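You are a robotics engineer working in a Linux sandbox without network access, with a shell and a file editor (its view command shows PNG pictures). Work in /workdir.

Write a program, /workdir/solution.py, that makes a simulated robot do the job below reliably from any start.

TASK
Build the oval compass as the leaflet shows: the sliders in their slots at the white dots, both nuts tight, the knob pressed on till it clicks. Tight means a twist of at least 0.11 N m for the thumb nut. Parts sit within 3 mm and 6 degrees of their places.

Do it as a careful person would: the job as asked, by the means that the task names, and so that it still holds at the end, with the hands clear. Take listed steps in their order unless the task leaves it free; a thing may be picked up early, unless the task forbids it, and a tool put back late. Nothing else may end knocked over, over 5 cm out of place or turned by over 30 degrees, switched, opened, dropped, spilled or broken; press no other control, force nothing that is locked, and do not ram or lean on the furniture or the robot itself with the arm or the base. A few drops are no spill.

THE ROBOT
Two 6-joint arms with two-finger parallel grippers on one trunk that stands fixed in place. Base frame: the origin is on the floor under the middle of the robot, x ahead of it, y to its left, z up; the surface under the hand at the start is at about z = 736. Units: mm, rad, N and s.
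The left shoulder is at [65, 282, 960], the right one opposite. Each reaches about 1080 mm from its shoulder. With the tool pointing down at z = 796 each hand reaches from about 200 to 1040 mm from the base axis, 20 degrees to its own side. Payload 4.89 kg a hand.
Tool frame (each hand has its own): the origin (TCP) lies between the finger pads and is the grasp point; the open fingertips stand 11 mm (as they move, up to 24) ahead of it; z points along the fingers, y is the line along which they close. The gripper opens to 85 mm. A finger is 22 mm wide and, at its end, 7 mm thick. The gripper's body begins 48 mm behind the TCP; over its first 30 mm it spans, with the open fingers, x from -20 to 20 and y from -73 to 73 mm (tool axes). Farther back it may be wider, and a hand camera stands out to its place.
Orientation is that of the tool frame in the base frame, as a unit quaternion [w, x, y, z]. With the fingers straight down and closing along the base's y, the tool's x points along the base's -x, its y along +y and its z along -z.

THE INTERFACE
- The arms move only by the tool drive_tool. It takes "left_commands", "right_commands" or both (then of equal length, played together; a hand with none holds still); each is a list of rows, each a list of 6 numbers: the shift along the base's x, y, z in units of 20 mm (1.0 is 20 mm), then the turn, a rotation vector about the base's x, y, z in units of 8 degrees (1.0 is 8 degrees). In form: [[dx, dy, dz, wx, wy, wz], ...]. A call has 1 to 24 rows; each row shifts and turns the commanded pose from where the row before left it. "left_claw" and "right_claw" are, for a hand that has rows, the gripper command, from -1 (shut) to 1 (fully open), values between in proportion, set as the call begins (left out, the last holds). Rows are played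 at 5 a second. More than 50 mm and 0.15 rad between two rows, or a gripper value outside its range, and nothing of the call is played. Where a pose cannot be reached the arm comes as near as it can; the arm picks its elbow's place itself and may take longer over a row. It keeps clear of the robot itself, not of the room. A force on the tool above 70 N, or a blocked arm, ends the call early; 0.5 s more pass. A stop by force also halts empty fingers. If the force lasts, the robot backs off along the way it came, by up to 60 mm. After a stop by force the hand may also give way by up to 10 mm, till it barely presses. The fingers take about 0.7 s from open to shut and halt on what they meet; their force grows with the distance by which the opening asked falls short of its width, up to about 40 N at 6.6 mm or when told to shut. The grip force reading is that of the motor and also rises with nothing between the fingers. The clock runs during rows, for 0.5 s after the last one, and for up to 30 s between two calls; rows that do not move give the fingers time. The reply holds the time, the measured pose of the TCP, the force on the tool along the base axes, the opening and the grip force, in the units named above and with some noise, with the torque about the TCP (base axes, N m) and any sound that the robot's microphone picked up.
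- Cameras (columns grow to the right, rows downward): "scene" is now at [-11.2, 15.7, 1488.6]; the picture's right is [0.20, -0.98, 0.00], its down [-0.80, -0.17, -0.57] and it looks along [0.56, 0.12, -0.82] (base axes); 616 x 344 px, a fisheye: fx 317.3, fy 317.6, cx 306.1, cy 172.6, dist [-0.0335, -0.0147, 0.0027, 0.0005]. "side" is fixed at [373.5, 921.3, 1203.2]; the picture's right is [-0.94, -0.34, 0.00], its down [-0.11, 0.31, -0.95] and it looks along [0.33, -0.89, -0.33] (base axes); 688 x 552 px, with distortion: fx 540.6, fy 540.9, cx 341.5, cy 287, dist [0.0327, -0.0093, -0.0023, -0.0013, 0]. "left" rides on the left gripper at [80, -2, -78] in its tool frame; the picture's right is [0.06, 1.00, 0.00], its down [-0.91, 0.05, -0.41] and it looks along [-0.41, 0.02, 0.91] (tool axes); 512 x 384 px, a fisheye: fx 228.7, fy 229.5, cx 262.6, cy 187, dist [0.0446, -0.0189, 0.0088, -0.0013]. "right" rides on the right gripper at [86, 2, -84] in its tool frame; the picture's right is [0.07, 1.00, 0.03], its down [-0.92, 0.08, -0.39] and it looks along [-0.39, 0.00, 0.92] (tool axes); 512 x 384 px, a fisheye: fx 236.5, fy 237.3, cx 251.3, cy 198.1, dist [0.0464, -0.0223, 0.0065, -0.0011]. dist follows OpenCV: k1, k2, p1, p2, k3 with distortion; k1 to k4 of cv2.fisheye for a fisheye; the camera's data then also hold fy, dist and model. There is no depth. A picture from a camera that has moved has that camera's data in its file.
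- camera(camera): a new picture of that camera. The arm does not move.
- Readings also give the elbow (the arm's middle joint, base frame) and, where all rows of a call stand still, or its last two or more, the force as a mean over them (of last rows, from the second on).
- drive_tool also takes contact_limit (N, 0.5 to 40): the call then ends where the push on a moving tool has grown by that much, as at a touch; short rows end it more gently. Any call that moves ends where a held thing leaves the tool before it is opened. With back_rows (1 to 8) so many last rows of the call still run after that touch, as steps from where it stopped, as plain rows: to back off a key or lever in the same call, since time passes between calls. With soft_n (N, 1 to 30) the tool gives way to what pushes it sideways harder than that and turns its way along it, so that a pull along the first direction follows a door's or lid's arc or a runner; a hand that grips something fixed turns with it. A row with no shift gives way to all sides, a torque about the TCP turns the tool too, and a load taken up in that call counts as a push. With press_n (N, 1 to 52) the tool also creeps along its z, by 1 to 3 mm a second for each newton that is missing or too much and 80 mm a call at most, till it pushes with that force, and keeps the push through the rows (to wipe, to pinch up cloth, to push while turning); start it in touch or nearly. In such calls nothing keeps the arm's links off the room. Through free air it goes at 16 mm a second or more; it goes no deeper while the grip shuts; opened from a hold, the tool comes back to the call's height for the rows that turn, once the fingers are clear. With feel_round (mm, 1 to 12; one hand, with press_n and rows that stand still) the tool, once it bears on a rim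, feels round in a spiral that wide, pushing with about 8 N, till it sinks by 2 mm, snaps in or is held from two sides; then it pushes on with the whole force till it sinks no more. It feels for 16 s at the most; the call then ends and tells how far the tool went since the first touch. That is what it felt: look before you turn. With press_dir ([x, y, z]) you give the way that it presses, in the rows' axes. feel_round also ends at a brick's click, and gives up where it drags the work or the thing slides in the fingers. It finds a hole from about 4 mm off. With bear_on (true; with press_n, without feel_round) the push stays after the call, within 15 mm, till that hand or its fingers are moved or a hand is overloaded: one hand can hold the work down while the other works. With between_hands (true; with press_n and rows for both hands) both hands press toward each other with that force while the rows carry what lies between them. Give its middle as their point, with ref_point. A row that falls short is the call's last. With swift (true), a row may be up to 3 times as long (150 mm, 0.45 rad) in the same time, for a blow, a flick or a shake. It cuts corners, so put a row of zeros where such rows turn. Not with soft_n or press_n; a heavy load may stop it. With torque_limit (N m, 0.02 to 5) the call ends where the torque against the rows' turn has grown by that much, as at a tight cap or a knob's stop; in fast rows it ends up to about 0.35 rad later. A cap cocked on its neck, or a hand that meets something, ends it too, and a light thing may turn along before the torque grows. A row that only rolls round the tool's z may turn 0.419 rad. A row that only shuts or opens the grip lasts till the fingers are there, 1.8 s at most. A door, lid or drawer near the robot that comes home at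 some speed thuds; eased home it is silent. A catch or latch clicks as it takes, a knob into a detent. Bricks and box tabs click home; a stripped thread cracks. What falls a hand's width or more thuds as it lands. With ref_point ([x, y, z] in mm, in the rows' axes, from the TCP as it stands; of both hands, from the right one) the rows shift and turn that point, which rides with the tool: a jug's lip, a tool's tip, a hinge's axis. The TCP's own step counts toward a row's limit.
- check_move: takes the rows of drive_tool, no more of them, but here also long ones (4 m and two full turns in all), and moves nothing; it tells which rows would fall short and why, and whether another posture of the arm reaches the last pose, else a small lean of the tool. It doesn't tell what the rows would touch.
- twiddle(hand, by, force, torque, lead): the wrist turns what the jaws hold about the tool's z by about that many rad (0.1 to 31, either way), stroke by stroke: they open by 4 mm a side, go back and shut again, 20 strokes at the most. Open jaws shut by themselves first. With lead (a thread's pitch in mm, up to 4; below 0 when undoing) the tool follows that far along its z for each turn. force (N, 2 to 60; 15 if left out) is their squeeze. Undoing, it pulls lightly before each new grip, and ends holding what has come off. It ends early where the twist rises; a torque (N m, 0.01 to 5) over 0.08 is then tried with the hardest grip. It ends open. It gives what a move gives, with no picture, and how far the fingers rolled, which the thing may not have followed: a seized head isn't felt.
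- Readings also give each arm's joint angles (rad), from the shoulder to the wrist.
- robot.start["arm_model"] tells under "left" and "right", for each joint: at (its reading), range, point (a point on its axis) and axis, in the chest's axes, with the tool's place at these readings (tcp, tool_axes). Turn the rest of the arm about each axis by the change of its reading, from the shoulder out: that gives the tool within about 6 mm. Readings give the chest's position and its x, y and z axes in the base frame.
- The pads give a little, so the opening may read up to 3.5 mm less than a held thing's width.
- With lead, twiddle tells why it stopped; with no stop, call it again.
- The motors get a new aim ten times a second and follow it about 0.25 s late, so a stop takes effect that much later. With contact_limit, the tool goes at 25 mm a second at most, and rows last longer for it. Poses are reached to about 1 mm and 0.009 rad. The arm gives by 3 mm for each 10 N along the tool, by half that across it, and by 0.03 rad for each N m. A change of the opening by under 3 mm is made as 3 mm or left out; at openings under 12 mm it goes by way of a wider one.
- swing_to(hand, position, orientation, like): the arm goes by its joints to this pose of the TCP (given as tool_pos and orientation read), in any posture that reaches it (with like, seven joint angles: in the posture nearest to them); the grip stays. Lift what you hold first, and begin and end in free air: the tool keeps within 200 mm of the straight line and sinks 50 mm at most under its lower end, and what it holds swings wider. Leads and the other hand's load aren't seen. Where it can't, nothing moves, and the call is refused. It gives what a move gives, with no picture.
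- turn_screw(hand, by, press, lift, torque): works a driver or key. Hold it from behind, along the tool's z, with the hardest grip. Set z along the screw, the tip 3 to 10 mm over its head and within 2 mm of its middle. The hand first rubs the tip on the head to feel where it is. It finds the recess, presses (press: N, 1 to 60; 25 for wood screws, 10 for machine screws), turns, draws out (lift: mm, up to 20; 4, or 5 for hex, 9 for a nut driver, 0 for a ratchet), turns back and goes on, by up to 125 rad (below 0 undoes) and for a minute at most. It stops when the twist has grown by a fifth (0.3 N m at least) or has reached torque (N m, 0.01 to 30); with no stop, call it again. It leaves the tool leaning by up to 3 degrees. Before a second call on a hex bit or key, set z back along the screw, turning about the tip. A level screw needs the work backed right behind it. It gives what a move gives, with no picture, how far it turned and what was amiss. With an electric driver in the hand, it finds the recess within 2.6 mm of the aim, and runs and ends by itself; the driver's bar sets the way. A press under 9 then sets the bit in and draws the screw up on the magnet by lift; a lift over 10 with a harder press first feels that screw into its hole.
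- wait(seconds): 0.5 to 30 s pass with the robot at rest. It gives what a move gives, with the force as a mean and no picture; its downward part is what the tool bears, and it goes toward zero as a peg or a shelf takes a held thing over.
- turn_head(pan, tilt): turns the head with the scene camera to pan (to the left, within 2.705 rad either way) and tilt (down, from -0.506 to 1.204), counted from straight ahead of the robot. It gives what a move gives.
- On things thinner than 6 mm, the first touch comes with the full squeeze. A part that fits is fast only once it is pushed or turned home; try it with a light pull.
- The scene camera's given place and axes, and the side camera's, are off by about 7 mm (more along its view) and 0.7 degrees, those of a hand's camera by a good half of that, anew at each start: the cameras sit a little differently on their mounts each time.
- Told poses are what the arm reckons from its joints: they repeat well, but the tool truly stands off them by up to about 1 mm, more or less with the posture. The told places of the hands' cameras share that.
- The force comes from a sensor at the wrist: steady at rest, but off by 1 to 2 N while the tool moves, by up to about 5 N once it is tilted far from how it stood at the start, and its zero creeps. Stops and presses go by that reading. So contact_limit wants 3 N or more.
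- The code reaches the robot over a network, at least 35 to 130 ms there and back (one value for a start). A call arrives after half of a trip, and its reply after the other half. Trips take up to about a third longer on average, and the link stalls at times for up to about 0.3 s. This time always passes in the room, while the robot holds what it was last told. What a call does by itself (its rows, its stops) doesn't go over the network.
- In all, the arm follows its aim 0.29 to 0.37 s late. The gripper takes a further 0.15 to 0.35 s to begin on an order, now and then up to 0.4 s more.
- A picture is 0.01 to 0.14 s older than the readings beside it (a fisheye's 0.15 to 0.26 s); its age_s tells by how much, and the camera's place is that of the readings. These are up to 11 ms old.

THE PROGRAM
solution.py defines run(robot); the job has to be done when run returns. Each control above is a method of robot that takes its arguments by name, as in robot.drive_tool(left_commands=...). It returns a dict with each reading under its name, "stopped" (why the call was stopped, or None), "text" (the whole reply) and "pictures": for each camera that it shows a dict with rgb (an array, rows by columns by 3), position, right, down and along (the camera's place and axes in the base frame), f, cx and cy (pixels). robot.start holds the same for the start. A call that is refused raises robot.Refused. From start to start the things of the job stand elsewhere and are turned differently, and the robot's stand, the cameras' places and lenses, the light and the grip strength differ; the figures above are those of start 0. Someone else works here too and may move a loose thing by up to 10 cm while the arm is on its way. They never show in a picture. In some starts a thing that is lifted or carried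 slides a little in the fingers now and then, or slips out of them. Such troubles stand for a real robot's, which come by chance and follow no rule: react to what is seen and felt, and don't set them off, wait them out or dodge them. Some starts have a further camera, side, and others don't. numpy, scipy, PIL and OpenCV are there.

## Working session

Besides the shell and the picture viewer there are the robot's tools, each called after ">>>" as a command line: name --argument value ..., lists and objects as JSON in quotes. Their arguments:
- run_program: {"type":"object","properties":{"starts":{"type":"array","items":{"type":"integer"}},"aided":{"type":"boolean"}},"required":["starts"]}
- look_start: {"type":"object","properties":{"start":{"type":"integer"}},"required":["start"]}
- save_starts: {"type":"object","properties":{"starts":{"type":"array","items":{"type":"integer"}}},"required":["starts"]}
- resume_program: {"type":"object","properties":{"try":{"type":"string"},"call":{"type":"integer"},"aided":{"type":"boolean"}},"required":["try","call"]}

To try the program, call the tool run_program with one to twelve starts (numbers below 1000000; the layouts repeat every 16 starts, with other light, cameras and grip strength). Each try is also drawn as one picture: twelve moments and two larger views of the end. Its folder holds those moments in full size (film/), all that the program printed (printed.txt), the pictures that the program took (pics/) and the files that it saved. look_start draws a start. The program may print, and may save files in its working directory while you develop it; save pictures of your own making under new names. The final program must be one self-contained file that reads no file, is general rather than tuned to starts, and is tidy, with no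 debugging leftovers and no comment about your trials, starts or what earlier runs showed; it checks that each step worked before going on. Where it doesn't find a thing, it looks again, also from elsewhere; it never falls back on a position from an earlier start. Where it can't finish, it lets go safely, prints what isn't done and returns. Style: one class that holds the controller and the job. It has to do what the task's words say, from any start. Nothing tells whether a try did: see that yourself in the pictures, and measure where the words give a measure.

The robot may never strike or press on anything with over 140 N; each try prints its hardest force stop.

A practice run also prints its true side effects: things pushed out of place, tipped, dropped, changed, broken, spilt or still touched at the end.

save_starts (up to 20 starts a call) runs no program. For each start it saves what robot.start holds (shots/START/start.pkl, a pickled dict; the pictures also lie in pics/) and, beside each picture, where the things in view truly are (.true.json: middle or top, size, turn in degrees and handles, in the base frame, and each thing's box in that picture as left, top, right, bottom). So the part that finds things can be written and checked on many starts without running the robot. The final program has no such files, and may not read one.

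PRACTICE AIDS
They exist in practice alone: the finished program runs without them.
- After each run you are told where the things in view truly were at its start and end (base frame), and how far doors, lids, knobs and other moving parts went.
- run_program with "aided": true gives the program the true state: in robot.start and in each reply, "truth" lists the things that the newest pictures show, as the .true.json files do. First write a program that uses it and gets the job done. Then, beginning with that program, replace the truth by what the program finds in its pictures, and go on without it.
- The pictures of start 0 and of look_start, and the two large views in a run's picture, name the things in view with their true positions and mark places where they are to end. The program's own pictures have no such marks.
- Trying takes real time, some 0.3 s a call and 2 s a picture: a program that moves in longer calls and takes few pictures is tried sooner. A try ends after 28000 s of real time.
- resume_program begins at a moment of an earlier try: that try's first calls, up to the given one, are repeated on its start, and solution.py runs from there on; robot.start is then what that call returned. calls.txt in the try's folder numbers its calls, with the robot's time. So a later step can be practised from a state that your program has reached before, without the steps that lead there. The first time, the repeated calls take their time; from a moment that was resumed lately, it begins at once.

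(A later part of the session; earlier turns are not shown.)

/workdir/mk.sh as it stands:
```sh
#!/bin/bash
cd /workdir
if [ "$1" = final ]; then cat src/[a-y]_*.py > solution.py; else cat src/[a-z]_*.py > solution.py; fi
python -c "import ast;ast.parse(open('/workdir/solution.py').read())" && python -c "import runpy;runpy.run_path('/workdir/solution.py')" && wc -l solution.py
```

>>> resume_program --try "073_start425" --call 378

```text
start 425: the program ran to its end; ended at 796 s after 1 calls; force stops 1, the hardest at 70 N; side effects: the hand isn't clear of oval pencil; picture: runs/075_start425/film.png
truly, at the start (base frame, mm): slotted disc middle [499.0, 215.0, 752.0], turned 152.0 degrees; stud slider middle [671.0, 161.0, 758.0], turned -10.0 degrees; stud slider middle [797.0, 106.0, 758.0], turned 165.0 degrees; drawing arm middle [852.0, 235.0, 753.0], turned -70.0 degrees; collared pencil middle [844.0, 54.0, 795.0], turned -71.0 degrees; thumb nut middle [524.0, 69.0, 751.0], turned -105.0 degrees; thumb nut middle [705.0, 3.0, 751.0], turned -104.0 degrees; guide knob middle [640.0, 218.0, 753.0], turned 5.0 degrees; arm rest middle [662.0, 413.0, 753.0], turned -82.0 degrees; stem cap middle [597.0, 577.0, 772.0], turned -88.0 degrees; lead tube middle [771.0, 600.0, 784.0], turned -134.0 degrees; lead tube middle [801.0, 571.0, 784.0], turned -134.0 degrees; stem cap middle [553.0, 575.0, 772.0], turned -88.0 degrees; stem cap middle [596.0, 613.0, 772.0], turned -88.0 degrees; lead tube middle [741.0, 630.0, 784.0], turned -134.0 degrees; stem cap middle [552.0, 611.0, 772.0], turned -88.0 degrees
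truly, at the end (base frame, mm): slotted disc middle [531.0, 176.0, 752.0], turned 151.0 degrees; stud slider middle [550.0, 209.0, 766.0], turned 60.0 degrees; stud slider middle [507.0, 189.0, 766.0], turned -31.0 degrees; drawing arm middle [487.0, 180.0, 768.0], turned -155.0 degrees; collared pencil middle [686.0, 87.0, 752.0], turned 87.0 degrees; thumb nut middle [550.0, 209.0, 773.0], turned -169.0 degrees; thumb nut middle [507.0, 189.0, 773.0], turned -168.0 degrees; guide knob middle [472.0, 173.0, 777.0], turned -176.0 degrees; pencil holder middle [844.0, 54.0, 762.0], turned -71.0 degrees; arm rest middle [662.0, 413.0, 753.0], turned -82.0 degrees; set case middle [694.0, -426.0, 750.0], turned -84.0 degrees; leaflet middle [1015.0, 259.0, 869.0], turned -88.0 degrees; set case middle [685.0, -339.0, 750.0], turned -84.0 degrees; case lid middle [866.0, -301.0, 752.0], turned -85.0 degrees
{'stopped': 'stopped in row 3 (left hand): the force on the tool passed its limit at 70 N (the readings are from after the stop); the commanded pose is now the measured one', 'time': 795.6, 'left_tool_pos': [656.2, 68.6, 777.3], 'left_orientation': [0.301, 0.146, 0.941, -0.046], 'left_ft_force': [-1.7, 0.8, -0.9], 'left_moment': [-0.12, -0.27, -0.06], 'left_finger_gap': 0.0, 'left_finger_force': 26.4, 'left_elbow': [331.0, 315.0, 1271.0]}
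```

```bash
cd /workdir && ./mk.sh final && cmp solution.py runs/073_start425/solution.py && echo same-as-073
```

```text
1918 solution.py
same-as-073
```

```bash
cd /workdir && ls && wc -l solution.py && md5sum solution.py && cp solution.py /tmp/sol_before.py && ./mk.sh final && cmp solution.py /tmp/sol_before.py && echo same && grep -n "debug\|truth\|open(" solution.py | head; cat tmp/chk.py
```

```text
exp_head.py
lib0.py
mk.sh
pics
runs
shots
solution.py
src
start0
tmp
1918 solution.py
a716e6f0d54db5ffa28a969c69159149  solution.py
1918 solution.py
same
import sys,numpy as np
# line: start  disc(x y z yaw) s1(x y z) s2(x y z) arm(x y z yaw) pencil(x y z) nut1 z nut2 z knob(x y z)
for l in sys.stdin:
    v=np.array(l.split(),float)
    if not len(v): continue
    d=v[1]+1j*v[2]; r=np.exp(1j*np.radians(v[4])); c=lambda i:(v[i]+1j*v[i+1]-d)/r
    s=sorted([c(5),c(8)],key=abs); u=(3+4j)/5
    k=abs(c(15)-s[1])/145
    at=lambda t:k*(-40j+t*u)
    print(int(v[0]),f"k {k:.2f} sl {abs(s[1]-at(0)):.1f} {abs(s[0]-at(50)):.1f} arm {abs(c(11)-at(72.5)):.1f} {(v[14]-v[4]-53.1+180)%360-180:.1f}deg pen {abs(c(15)-at(145)):.1f} knob {abs(c(20)-at(90)):.1f} | z/k",np.round((v[[7,10,13,17,18,19,22]]-v[3])/k,1))
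```

>>> run_program --starts '[435,436,437,438,439,440,441,442,443,444,445,446]'

```text
start 435: the program ran to its end; ended at 866 s after 393 calls; force stops 0; side effects: none; picture: runs/076_start435/film.png
truly, at the start (base frame, mm): slotted disc middle [802.0, 49.0, 755.0], turned -11.0 degrees; stud slider middle [557.0, -118.0, 761.0], turned 166.0 degrees; stud slider middle [733.0, -264.0, 761.0], turned 156.0 degrees; drawing arm middle [802.0, 256.0, 755.0], turned -27.0 degrees; collared pencil middle [916.0, -240.0, 798.0], turned -104.0 degrees; thumb nut middle [834.0, -201.0, 754.0], turned 91.0 degrees; thumb nut middle [710.0, -307.0, 754.0], turned -65.0 degrees; guide knob middle [576.0, -285.0, 756.0], turned -22.0 degrees; set case middle [677.0, -559.0, 752.0], turned -105.0 degrees; set case middle [678.0, -662.0, 752.0], turned -92.0 degrees; case lid middle [879.0, -576.0, 755.0], turned -94.0 degrees; stem cap middle [723.0, 363.0, 774.0], turned -74.0 degrees; pencil holder middle [916.0, -240.0, 765.0], turned -104.0 degrees; arm rest middle [841.0, 175.0, 757.0], turned -107.0 degrees; stem cap middle [714.0, 397.0, 774.0], turned -74.0 degrees; stem cap middle [766.0, 375.0, 774.0], turned -74.0 degrees
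truly, at the end (base frame, mm): slotted disc middle [705.0, 2.0, 755.0], turned -12.0 degrees; stud slider middle [697.0, -35.0, 769.0], turned -102.0 degrees; stud slider middle [733.0, -3.0, 769.0], turned 168.0 degrees; drawing arm middle [750.0, 12.0, 771.0], turned 42.0 degrees; collared pencil middle [801.0, 59.0, 784.0], turned -93.0 degrees; thumb nut middle [697.0, -35.0, 776.0], turned -17.0 degrees; thumb nut middle [733.0, -3.0, 776.0], turned -162.0 degrees; guide knob middle [762.0, 24.0, 780.0], turned -161.0 degrees; set case middle [677.0, -559.0, 752.0], turned -105.0 degrees; stem cap middle [704.0, 432.0, 774.0], turned -74.0 degrees; set case middle [678.0, -662.0, 752.0], turned -92.0 degrees; stem cap middle [714.0, 397.0, 774.0], turned -74.0 degrees; stem cap middle [746.0, 444.0, 774.0], turned -74.0 degrees; stem cap middle [723.0, 363.0, 774.0], turned -74.0 degrees; peg block middle [735.0, 403.0, 759.0], turned -74.0 degrees; stem cap middle [756.0, 409.0, 774.0], turned -74.0 degrees
first slider: the jaws did not close on the slider
The compass is built.

start 436: the program ran to its end; ended at 1164 s after 516 calls; force stops 0; side effects: none; picture: runs/076_start436/film.png
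truly, at the start (base frame, mm): slotted disc middle [929.0, 183.0, 746.0], turned -69.0 degrees; stud slider middle [893.0, 20.0, 752.0], turned 40.0 degrees; stud slider middle [849.0, -106.0, 752.0], turned 139.0 degrees; drawing arm middle [738.0, 336.0, 753.0], turned -74.0 degrees; collared pencil middle [1024.0, -67.0, 787.0], turned -5.0 degrees; thumb nut middle [797.0, 109.0, 745.0], turned -39.0 degrees; thumb nut middle [827.0, 16.0, 745.0], turned -56.0 degrees; guide knob middle [886.0, -51.0, 747.0], turned 83.0 degrees; set case middle [807.0, -383.0, 743.0], turned -90.0 degrees; arm rest middle [793.0, 417.0, 747.0], turned -62.0 degrees; set case middle [808.0, -470.0, 743.0], turned -90.0 degrees
truly, at the end (base frame, mm): slotted disc middle [684.0, 99.0, 746.0], turned -73.0 degrees; stud slider middle [649.0, 89.0, 759.0], turned 16.0 degrees; stud slider middle [692.0, 72.0, 759.0], turned -76.0 degrees; drawing arm middle [712.0, 65.0, 761.0], turned -20.0 degrees; collared pencil middle [776.0, 43.0, 774.0], turned -7.0 degrees; thumb nut middle [649.0, 89.0, 766.0], turned -126.0 degrees; thumb nut middle [692.0, 72.0, 766.0], turned -149.0 degrees; guide knob middle [728.0, 60.0, 770.0], turned 63.0 degrees; stem cap middle [768.0, 631.0, 765.0], turned -31.0 degrees; stem cap middle [799.0, 613.0, 765.0], turned -31.0 degrees; stem cap middle [791.0, 669.0, 765.0], turned -31.0 degrees; set case middle [808.0, -470.0, 743.0], turned -90.0 degrees
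first slider: the jaws did not close on the slider
pencil: the pencil left the fingers
pencil: the jaws did not close on the pencil
pencil: the jaws did not close on the pencil
The compass is built.

start 437: the program ran to its end; ended at 913 s after 405 calls; force stops 0; side effects: none; picture: runs/076_start437/film.png
truly, at the start (base frame, mm): slotted disc middle [708.0, 170.0, 747.0], turned 75.0 degrees; stud slider middle [675.0, -106.0, 754.0], turned 128.0 degrees; stud slider middle [536.0, -68.0, 754.0], turned -170.0 degrees; drawing arm middle [892.0, 179.0, 748.0], turned -90.0 degrees; collared pencil middle [844.0, -90.0, 791.0], turned -107.0 degrees; thumb nut middle [852.0, 47.0, 746.0], turned 0.0 degrees; thumb nut middle [708.0, -32.0, 746.0], turned -162.0 degrees; guide knob middle [865.0, -1.0, 748.0], turned 77.0 degrees; arm rest middle [744.0, 351.0, 748.0], turned -101.0 degrees; stem cap middle [626.0, 458.0, 767.0], turned -40.0 degrees; stem cap middle [598.0, 481.0, 767.0], turned -40.0 degrees; stem cap middle [654.0, 492.0, 767.0], turned -40.0 degrees; stem cap middle [571.0, 505.0, 767.0], turned -40.0 degrees; peg block middle [612.0, 498.0, 752.0], turned -40.0 degrees; stem cap middle [627.0, 515.0, 767.0], turned -40.0 degrees; pencil holder middle [844.0, -90.0, 757.0], turned -107.0 degrees
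truly, at the end (base frame, mm): slotted disc middle [656.0, 123.0, 747.0], turned 76.0 degrees; stud slider middle [695.0, 114.0, 761.0], turned 166.0 degrees; stud slider middle [663.0, 152.0, 761.0], turned -106.0 degrees; drawing arm middle [649.0, 170.0, 764.0], turned 129.0 degrees; collared pencil middle [604.0, 225.0, 777.0], turned -95.0 degrees; thumb nut middle [695.0, 114.0, 769.0], turned -2.0 degrees; thumb nut middle [663.0, 152.0, 769.0], turned 164.0 degrees; guide knob middle [638.0, 183.0, 773.0], turned 23.0 degrees; stem cap middle [571.0, 505.0, 767.0], turned -40.0 degrees; stem cap middle [599.0, 538.0, 767.0], turned -40.0 degrees; stem cap middle [598.0, 481.0, 767.0], turned -40.0 degrees; stem cap middle [627.0, 515.0, 767.0], turned -40.0 degrees; stem cap middle [626.0, 458.0, 767.0], turned -40.0 degrees; peg block middle [612.0, 498.0, 752.0], turned -40.0 degrees; stem cap middle [654.0, 492.0, 767.0], turned -40.0 degrees; set case middle [698.0, -433.0, 745.0], turned -70.0 degrees
The compass is built.

start 438: the program ran to its end; ended at 884 s after 409 calls; force stops 0; side effects: none; picture: runs/076_start438/film.png
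truly, at the start (base frame, mm): slotted disc middle [811.0, 50.0, 755.0], turned -11.0 degrees; stud slider middle [571.0, -112.0, 761.0], turned 165.0 degrees; stud slider middle [629.0, -62.0, 761.0], turned -48.0 degrees; drawing arm middle [856.0, 54.0, 772.0], turned 7.0 degrees; collared pencil middle [866.0, -135.0, 803.0], turned -109.0 degrees; thumb nut middle [688.0, -79.0, 754.0], turned 180.0 degrees; thumb nut middle [711.0, -137.0, 754.0], turned 169.0 degrees; guide knob middle [700.0, 4.0, 756.0], turned -11.0 degrees; arm rest middle [777.0, 290.0, 755.0], turned -109.0 degrees; stem cap middle [642.0, 441.0, 773.0], turned -97.0 degrees; stem cap middle [598.0, 446.0, 773.0], turned -97.0 degrees; set case middle [680.0, -486.0, 751.0], turned -89.0 degrees; stem cap middle [646.0, 476.0, 773.0], turned -97.0 degrees; stem cap middle [603.0, 482.0, 773.0], turned -97.0 degrees; peg block middle [624.0, 479.0, 758.0], turned -97.0 degrees; stem cap middle [651.0, 512.0, 773.0], turned -97.0 degrees
truly, at the end (base frame, mm): slotted disc middle [682.0, 51.0, 755.0], turned -41.0 degrees; stud slider middle [705.0, 31.0, 770.0], turned 136.0 degrees; stud slider middle [653.0, 19.0, 770.0], turned 48.0 degrees; drawing arm middle [730.0, 35.0, 773.0], turned 12.0 degrees; collared pencil middle [806.0, 51.0, 787.0], turned -93.0 degrees; thumb nut middle [653.0, 19.0, 778.0], turned 47.0 degrees; thumb nut middle [705.0, 31.0, 778.0], turned 68.0 degrees; guide knob middle [748.0, 39.0, 783.0], turned 87.0 degrees; stem cap middle [607.0, 518.0, 773.0], turned -97.0 degrees; stem cap middle [603.0, 482.0, 773.0], turned -97.0 degrees; stem cap middle [598.0, 446.0, 773.0], turned -97.0 degrees; stem cap middle [651.0, 512.0, 773.0], turned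 -97.0 degrees; stem cap middle [646.0, 476.0, 773.0], turned -97.0 degrees; peg block middle [624.0, 479.0, 758.0], turned -97.0 degrees; stem cap middle [642.0, 441.0, 773.0], turned -97.0 degrees; set case middle [682.0, -573.0, 751.0], turned -89.0 degrees
disc: the knob left the fingers
The compass is built.

start 439: the program ran to its end; ended at 908 s after 407 calls; force stops 0; side effects: none; picture: runs/076_start439/film.png
truly, at the start (base frame, mm): slotted disc middle [881.0, -47.0, 748.0], turned 151.0 degrees; stud slider middle [840.0, -321.0, 755.0], turned -75.0 degrees; stud slider middle [661.0, -180.0, 755.0], turned -137.0 degrees; drawing arm middle [771.0, 12.0, 758.0], turned 152.0 degrees; collared pencil middle [949.0, -315.0, 794.0], turned -83.0 degrees; thumb nut middle [836.0, -230.0, 747.0], turned -112.0 degrees; thumb nut middle [1005.0, -148.0, 747.0], turned 57.0 degrees; guide knob middle [888.0, -315.0, 749.0], turned -86.0 degrees; stem cap middle [835.0, 284.0, 767.0], turned -114.0 degrees; stem cap middle [849.0, 317.0, 767.0], turned -114.0 degrees; stem cap middle [875.0, 267.0, 767.0], turned -114.0 degrees; stem cap middle [864.0, 350.0, 767.0], turned -114.0 degrees; stem cap middle [890.0, 300.0, 767.0], turned -114.0 degrees; peg block middle [869.0, 308.0, 752.0], turned -114.0 degrees; stem cap middle [904.0, 333.0, 767.0], turned -114.0 degrees; arm rest middle [884.0, 100.0, 749.0], turned -116.0 degrees
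truly, at the end (base frame, mm): slotted disc middle [735.0, -30.0, 748.0], turned 154.0 degrees; stud slider middle [708.0, -17.0, 763.0], turned -28.0 degrees; stud slider middle [753.0, 6.0, 763.0], turned -116.0 degrees; drawing arm middle [687.0, -28.0, 765.0], turned -154.0 degrees; collared pencil middle [620.0, -62.0, 779.0], turned -34.0 degrees; thumb nut middle [708.0, -17.0, 771.0], turned 50.0 degrees; thumb nut middle [753.0, 6.0, 771.0], turned -153.0 degrees; guide knob middle [670.0, -36.0, 775.0], turned -36.0 degrees; set case middle [754.0, -603.0, 745.0], turned -89.0 degrees; set case middle [725.0, -702.0, 745.0], turned -81.0 degrees
The compass is built.

start 440: the program ran to its end; ended at 438 s after 228 calls; force stops 0; side effects: none; picture: runs/076_start440/film.png
truly, at the start (base frame, mm): slotted disc middle [846.0, 106.0, 743.0], turned -137.0 degrees; stud slider middle [869.0, -54.0, 750.0], turned 35.0 degrees; stud slider middle [699.0, -215.0, 750.0], turned 33.0 degrees; drawing arm middle [750.0, 104.0, 747.0], turned -77.0 degrees; collared pencil middle [928.0, -158.0, 790.0], turned -78.0 degrees; thumb nut middle [772.0, -56.0, 742.0], turned 144.0 degrees; thumb nut middle [802.0, -183.0, 742.0], turned -51.0 degrees; guide knob middle [588.0, 64.0, 744.0], turned 87.0 degrees; stem cap middle [724.0, 450.0, 762.0], turned -131.0 degrees; arm rest middle [813.0, 322.0, 743.0], turned -76.0 degrees; stem cap middle [691.0, 479.0, 762.0], turned -131.0 degrees; stem cap middle [748.0, 477.0, 762.0], turned -131.0 degrees; stem cap middle [715.0, 506.0, 762.0], turned -131.0 degrees; peg block middle [731.0, 491.0, 747.0], turned -131.0 degrees; stem cap middle [771.0, 504.0, 762.0], turned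 -131.0 degrees; stem cap middle [738.0, 533.0, 762.0], turned -131.0 degrees
truly, at the end (base frame, mm): slotted disc middle [469.0, 413.0, 712.0], turned -148.0 degrees; stud slider middle [869.0, -54.0, 750.0], turned 35.0 degrees; stud slider middle [699.0, -215.0, 750.0], turned 33.0 degrees; drawing arm middle [446.0, 403.0, 744.0], turned 34.0 degrees; collared pencil middle [928.0, -158.0, 790.0], turned -78.0 degrees; thumb nut middle [773.0, -111.0, 742.0], turned 136.0 degrees; thumb nut middle [802.0, -183.0, 742.0], turned -51.0 degrees; guide knob middle [588.0, 64.0, 744.0], turned 87.0 degrees; set case middle [662.0, -549.0, 740.0], turned -95.0 degrees; set case middle [649.0, -449.0, 740.0], turned -84.0 degrees; stem cap middle [691.0, 479.0, 762.0], turned -131.0 degrees; stem cap middle [715.0, 506.0, 762.0], turned -131.0 degrees; stem cap middle [738.0, 533.0, 762.0], turned -131.0 degrees; stem cap middle [724.0, 450.0, 762.0], turned -131.0 degrees; peg block middle [731.0, 491.0, 747.0], turned -131.0 degrees; stem cap middle [748.0, 477.0, 762.0], turned -131.0 degrees
disc: the compass does not look as it should
disc: the compass does not look as it should
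disc: the compass does not look as it should
disc: the compass does not look as it should
disc: the disc is not to be seen
disc: the compass does not look as it should
disc: the compass does not look as it should
disc: the compass does not look as it should
disc: the compass does not look as it should
disc: the disc is not to be seen
disc: the compass does not look as it should
disc: the compass does not look as it should
Not done: disc, first slider, second slider, arm, first nut, second nut, knob, pencil

start 441: the program ran to its end; ended at 878 s after 400 calls; force stops 0; side effects: none; picture: runs/076_start441/film.png
truly, at the start (base frame, mm): slotted disc middle [499.0, 215.0, 752.0], turned 152.0 degrees; stud slider middle [671.0, 161.0, 758.0], turned -10.0 degrees; stud slider middle [797.0, 106.0, 758.0], turned 165.0 degrees; drawing arm middle [852.0, 235.0, 753.0], turned -70.0 degrees; collared pencil middle [844.0, 54.0, 795.0], turned -71.0 degrees; thumb nut middle [524.0, 69.0, 751.0], turned -105.0 degrees; thumb nut middle [705.0, 3.0, 751.0], turned -104.0 degrees; guide knob middle [640.0, 218.0, 753.0], turned 5.0 degrees; set case middle [685.0, -339.0, 750.0], turned -84.0 degrees; arm rest middle [662.0, 413.0, 753.0], turned -82.0 degrees; case lid middle [866.0, -301.0, 752.0], turned -85.0 degrees; set case middle [694.0, -426.0, 750.0], turned -84.0 degrees; stem cap middle [597.0, 577.0, 772.0], turned -88.0 degrees; stem cap middle [553.0, 575.0, 772.0], turned -88.0 degrees; pencil holder middle [844.0, 54.0, 762.0], turned -71.0 degrees; stem cap middle [596.0, 613.0, 772.0], turned -88.0 degrees
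truly, at the end (base frame, mm): slotted disc middle [570.0, 166.0, 752.0], turned 158.0 degrees; stud slider middle [584.0, 202.0, 766.0], turned 66.0 degrees; stud slider middle [544.0, 177.0, 766.0], turned 155.0 degrees; drawing arm middle [525.0, 166.0, 768.0], turned -149.0 degrees; collared pencil middle [465.0, 130.0, 781.0], turned -120.0 degrees; thumb nut middle [584.0, 202.0, 773.0], turned 171.0 degrees; thumb nut middle [544.0, 177.0, 773.0], turned 170.0 degrees; guide knob middle [510.0, 157.0, 777.0], turned -164.0 degrees; stem cap middle [553.0, 575.0, 772.0], turned -88.0 degrees; stem cap middle [552.0, 611.0, 772.0], turned -88.0 degrees; stem cap middle [597.0, 577.0, 772.0], turned -88.0 degrees; peg block middle [574.0, 612.0, 757.0], turned -88.0 degrees; arm rest middle [662.0, 413.0, 753.0], turned -82.0 degrees; set case middle [694.0, -426.0, 750.0], turned -84.0 degrees; lead tube middle [741.0, 630.0, 784.0], turned -134.0 degrees; lead tube middle [771.0, 601.0, 784.0], turned -134.0 degrees
second slider: the slider does not stay at its dots
The compass is built.

start 442: the program ran to its end; ended at 878 s after 413 calls; force stops 0; side effects: none; picture: runs/076_start442/film.png
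truly, at the start (base frame, mm): slotted disc middle [820.0, 2.0, 750.0], turned -106.0 degrees; stud slider middle [758.0, -121.0, 756.0], turned -167.0 degrees; stud slider middle [757.0, -229.0, 756.0], turned -90.0 degrees; drawing arm middle [775.0, 212.0, 750.0], turned 152.0 degrees; collared pencil middle [834.0, -122.0, 793.0], turned -103.0 degrees; thumb nut middle [572.0, -34.0, 749.0], turned 83.0 degrees; thumb nut middle [655.0, -34.0, 749.0], turned 163.0 degrees; guide knob middle [636.0, -85.0, 751.0], turned -173.0 degrees; set case middle [640.0, -447.0, 747.0], turned -93.0 degrees; set case middle [591.0, -562.0, 747.0], turned -86.0 degrees; stem cap middle [710.0, 477.0, 769.0], turned -92.0 degrees; lead tube middle [802.0, 419.0, 780.0], turned -74.0 degrees; stem cap middle [667.0, 514.0, 769.0], turned -92.0 degrees; case lid middle [824.0, -509.0, 750.0], turned -98.0 degrees; lead tube middle [791.0, 460.0, 780.0], turned -74.0 degrees; arm rest middle [855.0, 332.0, 751.0], turned -69.0 degrees
truly, at the end (base frame, mm): slotted disc middle [703.0, 50.0, 750.0], turned -99.0 degrees; stud slider middle [666.0, 57.0, 763.0], turned 170.0 degrees; stud slider middle [699.0, 22.0, 763.0], turned -99.0 degrees; drawing arm middle [714.0, 6.0, 766.0], turned -46.0 degrees; collared pencil middle [762.0, -43.0, 779.0], turned -106.0 degrees; thumb nut middle [699.0, 22.0, 771.0], turned -171.0 degrees; thumb nut middle [666.0, 57.0, 771.0], turned -15.0 degrees; guide knob middle [725.0, -6.0, 775.0], turned 33.0 degrees; set case middle [591.0, -562.0, 747.0], turned -86.0 degrees; stem cap middle [668.0, 550.0, 769.0], turned -92.0 degrees; stem cap middle [667.0, 514.0, 769.0], turned -92.0 degrees; stem cap middle [666.0, 478.0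, 769.0], turned -92.0 degrees; set case middle [640.0, -447.0, 747.0], turned -93.0 degrees; peg block middle [689.0, 513.0, 754.0], turned -92.0 degrees; stem cap middle [712.0, 549.0, 769.0], turned -92.0 degrees; stem cap middle [711.0, 513.0, 769.0], turned -92.0 degrees
disc: the fingers met something on their way to the disc
The compass is built.

start 443: the program ran to its end; ended at 862 s after 398 calls; force stops 0; side effects: none; picture: runs/076_start443/film.png
truly, at the start (base frame, mm): slotted disc middle [814.0, 137.0, 749.0], turned -135.0 degrees; stud slider middle [774.0, -171.0, 755.0], turned -129.0 degrees; stud slider middle [588.0, -127.0, 755.0], turned 103.0 degrees; drawing arm middle [769.0, -5.0, 754.0], turned -92.0 degrees; collared pencil middle [938.0, -41.0, 796.0], turned -109.0 degrees; thumb nut middle [730.0, -16.0, 748.0], turned -155.0 degrees; thumb nut middle [843.0, -72.0, 748.0], turned -149.0 degrees; guide knob middle [584.0, 19.0, 750.0], turned 52.0 degrees; set case middle [747.0, -406.0, 745.0], turned -92.0 degrees; stem cap middle [627.0, 476.0, 767.0], turned -123.0 degrees; stem cap middle [590.0, 500.0, 767.0], turned -123.0 degrees; stem cap middle [647.0, 506.0, 767.0], turned -123.0 degrees; stem cap middle [610.0, 530.0, 767.0], turned -123.0 degrees; arm rest middle [802.0, 364.0, 749.0], turned -93.0 degrees; peg block middle [628.0, 518.0, 752.0], turned -123.0 degrees; lead tube middle [776.0, 482.0, 778.0], turned -31.0 degrees
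truly, at the end (base frame, mm): slotted disc middle [657.0, 125.0, 749.0], turned -135.0 degrees; stud slider middle [626.0, 155.0, 764.0], turned 135.0 degrees; stud slider middle [634.0, 102.0, 764.0], turned 45.0 degrees; drawing arm middle [637.0, 78.0, 766.0], turned -82.0 degrees; collared pencil middle [647.0, 2.0, 781.0], turned -96.0 degrees; thumb nut middle [626.0, 155.0, 772.0], turned 164.0 degrees; thumb nut middle [634.0, 102.0, 772.0], turned -160.0 degrees; guide knob middle [640.0, 60.0, 776.0], turned 89.0 degrees; stem cap middle [590.0, 500.0, 767.0], turned -123.0 degrees; stem cap middle [610.0, 530.0, 767.0], turned -123.0 degrees; stem cap middle [630.0, 560.0, 767.0], turned -123.0 degrees; stem cap middle [627.0, 476.0, 767.0], turned -123.0 degrees; stem cap middle [647.0, 506.0, 767.0], turned -123.0 degrees; peg block middle [628.0, 518.0, 752.0], turned -123.0 degrees; stem cap middle [666.0, 536.0, 767.0], turned -123.0 degrees; lead tube middle [776.0, 482.0, 778.0], turned -31.0 degrees
The compass is built.

start 444: the program ran to its end; ended at 944 s after 419 calls; force stops 0; side effects: none; picture: runs/076_start444/film.png
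truly, at the start (base frame, mm): slotted disc middle [891.0, 87.0, 740.0], turned -39.0 degrees; stud slider middle [674.0, 38.0, 746.0], turned -86.0 degrees; stud slider middle [789.0, -214.0, 746.0], turned -49.0 degrees; drawing arm middle [830.0, 21.0, 752.0], turned -117.0 degrees; collared pencil middle [874.0, -156.0, 786.0], turned -89.0 degrees; thumb nut middle [634.0, -53.0, 739.0], turned -54.0 degrees; thumb nut middle [867.0, -263.0, 739.0], turned 83.0 degrees; guide knob middle [687.0, -55.0, 741.0], turned 55.0 degrees; set case middle [710.0, -479.0, 736.0], turned -85.0 degrees; set case middle [718.0, -581.0, 736.0], turned -95.0 degrees; pencil holder middle [874.0, -156.0, 750.0], turned -89.0 degrees; case lid middle [962.0, -443.0, 739.0], turned -78.0 degrees; stem cap middle [662.0, 398.0, 758.0], turned -46.0 degrees; stem cap middle [637.0, 424.0, 758.0], turned -46.0 degrees; arm rest middle [775.0, 314.0, 740.0], turned -98.0 degrees; stem cap middle [612.0, 450.0, 758.0], turned -46.0 degrees
truly, at the end (base frame, mm): slotted disc middle [582.0, 175.0, 740.0], turned -36.0 degrees; stud slider middle [558.0, 142.0, 755.0], turned -126.0 degrees; stud slider middle [608.0, 156.0, 754.0], turned -39.0 degrees; drawing arm middle [631.0, 164.0, 757.0], turned 17.0 degrees; collared pencil middle [703.0, 185.0, 771.0], turned -61.0 degrees; thumb nut middle [558.0, 142.0, 763.0], turned 177.0 degrees; thumb nut middle [608.0, 156.0, 762.0], turned -57.0 degrees; guide knob middle [648.0, 169.0, 767.0], turned -178.0 degrees; stem cap middle [637.0, 424.0, 758.0], turned -46.0 degrees; stem cap middle [669.0, 454.0, 758.0], turned -46.0 degrees; peg block middle [653.0, 439.0, 743.0], turned -46.0 degrees; stem cap middle [662.0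, 398.0, 758.0], turned -46.0 degrees; stem cap middle [694.0, 428.0, 758.0], turned -46.0 degrees; set case middle [710.0, -479.0, 736.0], turned -85.0 degrees; set case middle [718.0, -581.0, 736.0], turned -95.0 degrees; lead tube middle [777.0, 510.0, 773.0], turned -82.0 degrees
The compass is built.

start 445: the program ran to its end; ended at 1079 s after 498 calls; force stops 0; side effects: none; picture: runs/076_start445/film.png
truly, at the start (base frame, mm): slotted disc middle [762.0, 190.0, 753.0], turned -39.0 degrees; stud slider middle [601.0, 20.0, 760.0], turned -4.0 degrees; stud slider middle [761.0, -82.0, 760.0], turned -89.0 degrees; drawing arm middle [847.0, 231.0, 765.0], turned -2.0 degrees; collared pencil middle [881.0, -13.0, 800.0], turned -83.0 degrees; thumb nut middle [953.0, 149.0, 752.0], turned -89.0 degrees; thumb nut middle [800.0, -133.0, 752.0], turned -13.0 degrees; guide knob middle [782.0, 33.0, 754.0], turned -4.0 degrees; set case middle [811.0, -345.0, 750.0], turned -91.0 degrees; set case middle [792.0, -455.0, 750.0], turned -82.0 degrees; stem cap middle [716.0, 512.0, 772.0], turned -61.0 degrees; stem cap middle [699.0, 544.0, 772.0], turned -61.0 degrees; stem cap middle [755.0, 533.0, 772.0], turned -61.0 degrees; stem cap middle [682.0, 575.0, 772.0], turned -61.0 degrees; peg block middle [718.0, 554.0, 757.0], turned -61.0 degrees; stem cap middle [738.0, 565.0, 772.0], turned -61.0 degrees
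truly, at the end (base frame, mm): slotted disc middle [657.0, 126.0, 753.0], turned -72.0 degrees; stud slider middle [617.0, 113.0, 768.0], turned 16.0 degrees; stud slider middle [666.0, 96.0, 768.0], turned -73.0 degrees; drawing arm middle [688.0, 89.0, 770.0], turned -19.0 degrees; collared pencil middle [759.0, 64.0, 784.0], turned -95.0 degrees; thumb nut middle [617.0, 113.0, 776.0], turned 11.0 degrees; thumb nut middle [666.0, 96.0, 776.0], turned 120.0 degrees; guide knob middle [705.0, 83.0, 780.0], turned 126.0 degrees; stem cap middle [682.0, 575.0, 772.0], turned -61.0 degrees; stem cap middle [699.0, 544.0, 772.0], turned -61.0 degrees; stem cap middle [716.0, 512.0, 772.0], turned -61.0 degrees; stem cap middle [720.0, 596.0, 772.0], turned -61.0 degrees; peg block middle [718.0, 554.0, 757.0], turned -61.0 degrees; stem cap middle [738.0, 565.0, 772.0], turned -61.0 degrees; stem cap middle [755.0, 533.0, 772.0], turned -61.0 degrees; set case middle [792.0, -455.0, 750.0], turned -82.0 degrees
second slider: the slider left the fingers
knob: the fingers met something on their way to the knob
knob: the fingers met something on their way to the knob
knob: the jaws did not close on the knob
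The compass is built.

start 446: the program ran to its end; ended at 781 s after 359 calls; force stops 0; side effects: none; picture: runs/076_start446/film.png
truly, at the start (base frame, mm): slotted disc middle [583.0, 26.0, 754.0], turned -14.0 degrees; stud slider middle [664.0, -72.0, 760.0], turned 120.0 degrees; stud slider middle [718.0, -104.0, 760.0], turned 63.0 degrees; drawing arm middle [877.0, -10.0, 754.0], turned -1.0 degrees; collared pencil middle [915.0, -150.0, 798.0], turned -62.0 degrees; thumb nut middle [789.0, -124.0, 753.0], turned 100.0 degrees; thumb nut middle [633.0, -126.0, 753.0], turned 60.0 degrees; guide knob middle [735.0, 25.0, 758.0], turned -68.0 degrees; set case middle [654.0, -465.0, 751.0], turned -100.0 degrees; set case middle [649.0, -576.0, 751.0], turned -85.0 degrees; arm rest middle [803.0, 228.0, 755.0], turned -108.0 degrees; stem cap middle [713.0, 425.0, 773.0], turned -125.0 degrees
truly, at the end (base frame, mm): slotted disc middle [583.0, 22.0, 754.0], turned -10.0 degrees; stud slider middle [577.0, -17.0, 768.0], turned -100.0 degrees; stud slider middle [613.0, 17.0, 768.0], turned -10.0 degrees; drawing arm middle [630.0, 33.0, 770.0], turned 43.0 degrees; collared pencil middle [683.0, 82.0, 784.0], turned -32.0 degrees; thumb nut middle [613.0, 17.0, 775.0], turned -111.0 degrees; thumb nut middle [577.0, -17.0, 775.0], turned -169.0 degrees; guide knob middle [643.0, 44.0, 780.0], turned -68.0 degrees; set case middle [649.0, -576.0, 751.0], turned -85.0 degrees; set case middle [654.0, -465.0, 751.0], turned -100.0 degrees; stem cap middle [676.0, 450.0, 773.0], turned -125.0 degrees; stem cap middle [697.0, 480.0, 773.0], turned -125.0 degrees; stem cap middle [718.0, 509.0, 773.0], turned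 -125.0 degrees; stem cap middle [713.0, 425.0, 773.0], turned -125.0 degrees; peg block middle [715.0, 467.0, 758.0], turned -125.0 degrees; stem cap middle [733.0, 455.0, 773.0], turned -125.0 degrees
The compass is built.
```

```bash
cd /workdir && python tmp/chk.py <<EOF
435 705 2 755 -12 697 -35 769 733 -3 769 750 12 771 42 801 59 784 776 776 762 24 780
436 684 99 746 -73 649 89 759 692 72 759 712 65 761 -20 776 43 774 766 766 728 60 770
437 656 123 747 76 695 114 761 663 152 761 649 170 764 129 604 225 777 769 769 638 183 773
438 682 51 755 -41 705 31 770 653 19 770 730 35 773 12 806 51 787 778 778 748 39 783
439 735 -30 748 154 708 -17 763 753 6 763 687 -28 765 -154 620 -62 779 771 771 670 -36 775
441 570 166 752 158 584 202 766 544 177 766 525 166 768 -149 465 130 781 773 773 510 157 777
442 703 50 750 -99 666 57 763 699 22 763 714 6 766 -46 762 -43 779 771 771 725 -6 775
443 657 125 749 -135 626 155 764 634 102 764 637 78 766 -82 647 2 781 772 772 640 60 776
444 582 175 740 -36 558 142 755 608 156 754 631 164 757 17 703 185 771 763 762 648 169 767
445 657 126 753 -72 617 113 768 666 96 768 688 89 770 -19 759 64 784 776 776 705 83 780
446 583 22 754 -10 577 -17 768 613 17 768 630 33 770 43 683 82 784 775 775 643 44 780
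EOF
ls runs/076_start440 runs/076_start440/pics | head -120; cat runs/076_start440/calls.txt | head -120
```

```text
435 k 0.97 sl 0.8 1.1 arm 1.7 0.9deg pen 3.0 knob 2.6 | z/k [14.5 14.5 16.5 30.  21.7 21.7 25.9]
436 k 0.93 sl 1.1 0.3 arm 0.2 -0.1deg pen 1.0 knob 0.9 | z/k [14.  14.  16.1 30.1 21.5 21.5 25.8]
437 k 0.99 sl 0.8 0.3 arm 0.9 -0.1deg pen 0.3 knob 0.5 | z/k [14.1 14.1 17.2 30.3 22.2 22.2 26.3]
438 k 1.08 sl 0.9 1.9 arm 0.2 -0.1deg pen 0.6 knob 0.6 | z/k [13.9 13.9 16.7 29.7 21.3 21.3 26. ]
439 k 1.03 sl 1.0 1.0 arm 1.1 -1.1deg pen 0.9 knob 0.9 | z/k [14.6 14.6 16.5 30.1 22.3 22.3 26.2]
441 k 0.96 sl 0.6 0.7 arm 0.4 -0.1deg pen 0.5 knob 0.5 | z/k [14.6 14.6 16.7 30.2 21.9 21.9 26.1]
442 k 0.96 sl 1.3 0.6 arm 0.6 -0.1deg pen 0.6 knob 0.3 | z/k [13.6 13.6 16.7 30.3 22.  22.  26.2]
443 k 1.07 sl 0.9 0.6 arm 1.0 -0.1deg pen 1.7 knob 0.5 | z/k [14.1 14.1 16.  30.  21.6 21.6 25.4]
444 k 1.04 sl 0.9 0.9 arm 1.3 -0.1deg pen 1.3 knob 0.8 | z/k [14.4 13.4 16.3 29.7 22.1 21.1 25.9]
445 k 1.04 sl 0.6 0.7 arm 0.7 -0.1deg pen 1.0 knob 0.8 | z/k [14.5 14.5 16.4 29.9 22.2 22.2 26.1]
446 k 1.00 sl 1.0 0.5 arm 1.3 -0.1deg pen 1.1 knob 1.3 | z/k [14. 14. 16. 30. 21. 21. 26.]
runs/076_start440:
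calls.txt
film
film.png
pics
printed.txt
solution.py

runs/076_start440/pics:
000_left.json
000_left.png
000_right.json
000_right.png
000_scene.json
000_scene.png
000_side.json
000_side.png
004_right.json
004_right.png
006_right.json
006_right.png
009_right.json
009_right.png
011_right.json
011_right.png
016_left.json
016_left.png
018_left.json
018_left.png
021_left.json
021_left.png
023_left.json
023_left.png
026_left.json
026_left.png
028_left.json
028_left.png
031_left.json
031_left.png
033_left.json
033_left.png
036_left.json
036_left.png
038_left.json
038_left.png
041_left.json
041_left.png
043_left.json
043_left.png
046_left.json
046_left.png
049_left.json
049_left.png
051_left.json
051_left.png
065_left.json
065_left.png
080_left.json
080_left.png
083_left.json
083_left.png
085_left.json
085_left.png
087_left.json
087_left.png
090_left.json
090_left.png
092_left.json
092_left.png
094_left.json
094_left.png
097_left.json
097_left.png
099_left.json
099_left.png
101_left.json
101_left.png
107_right.json
107_right.png
110_right.json
110_right.png
112_right.json
112_right.png
114_right.json
114_right.png
116_right.json
116_right.png
119_right.json
119_right.png
121_right.json
121_right.png
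123_right.json
123_right.png
125_right.json
125_right.png
128_right.json
128_right.png
130_right.json
130_right.png
132_right.json
132_right.png
134_right.json
134_right.png
138_right.json
138_right.png
140_right.json
140_right.png
142_right.json
142_right.png
144_right.json
144_right.png
148_right.json
148_right.png
150_right.json
150_right.png
152_right.json
152_right.png
154_right.json
154_right.png
158_right.json
1 3.9 s drive_tool
2 8.1 s drive_tool
3 8.2 s camera
4 11.7 s drive_tool
5 11.8 s camera
6 15.0 s drive_tool
7 15.1 s camera
8 18.3 s drive_tool
9 18.4 s camera
10 22.3 s drive_tool
11 27.6 s drive_tool
12 27.8 s camera
13 31.0 s drive_tool
14 31.1 s camera
15 34.3 s drive_tool
16 34.4 s camera
17 37.6 s drive_tool
18 37.7 s camera
19 43.3 s drive_tool
20 43.5 s camera
21 46.9 s drive_tool
22 47.0 s camera
23 50.2 s drive_tool
24 50.4 s camera
25 53.4 s drive_tool
26 53.5 s camera
27 56.5 s drive_tool
28 56.6 s camera
29 59.8 s drive_tool
30 60.0 s camera
31 63.2 s drive_tool
32 63.3 s camera
33 66.3 s drive_tool
34 66.4 s camera
35 69.5 s drive_tool
36 69.6 s camera
37 82.1 s drive_tool
38 82.2 s camera
39 85.1 s drive_tool
40 85.2 s camera
41 92.2 s drive_tool
42 95.4 s drive_tool
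43 97.1 s drive_tool
44 98.7 s drive_tool
45 103.3 s drive_tool
46 106.0 s drive_tool
47 107.6 s drive_tool
48 109.3 s drive_tool
49 114.0 s drive_tool
50 114.1 s camera
51 117.7 s drive_tool
52 119.4 s drive_tool
53 121.2 s drive_tool
54 123.0 s drive_tool
55 125.5 s drive_tool
56 127.9 s drive_tool
57 133.5 s drive_tool
58 137.1 s drive_tool
59 138.4 s drive_tool
60 140.2 s drive_tool
61 143.0 s drive_tool
62 143.1 s camera
63 148.7 s drive_tool
64 148.8 s camera
65 152.0 s drive_tool
66 152.2 s camera
67 155.6 s drive_tool
68 155.7 s camera
69 158.9 s drive_tool
70 159.1 s camera
71 162.3 s drive_tool
72 162.4 s camera
73 165.6 s drive_tool
74 165.7 s camera
75 169.0 s drive_tool
76 169.1 s camera
77 172.3 s drive_tool
78 172.4 s camera
79 175.8 s drive_tool
80 175.9 s camera
81 182.4 s drive_tool
82 183.8 s drive_tool
83 189.4 s drive_tool
84 190.5 s drive_tool
85 190.7 s camera
86 193.7 s drive_tool
87 193.8 s camera
88 196.8 s drive_tool
89 196.9 s camera
90 200.1 s drive_tool
91 200.2 s camera
92 203.5 s drive_tool
93 203.6 s camera
94 207.0 s drive_tool
95 207.1 s camera
96 210.2 s drive_tool
97 210.3 s camera
98 213.5 s drive_tool
99 213.6 s camera
100 216.8 s drive_tool
101 216.9 s camera
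102 222.8 s drive_tool
103 222.9 s camera
104 225.1 s drive_tool
105 225.2 s camera
106 227.9 s drive_tool
107 228.0 s camera
108 230.4 s drive_tool
109 230.5 s camera
110 232.7 s drive_tool
111 236.8 s drive_tool
112 236.9 s camera
113 239.9 s drive_tool
114 240.1 s camera
115 242.3 s drive_tool
116 242.4 s camera
117 244.6 s drive_tool
118 244.8 s camera
119 247.0 s drive_tool
120 251.0 s drive_tool
```

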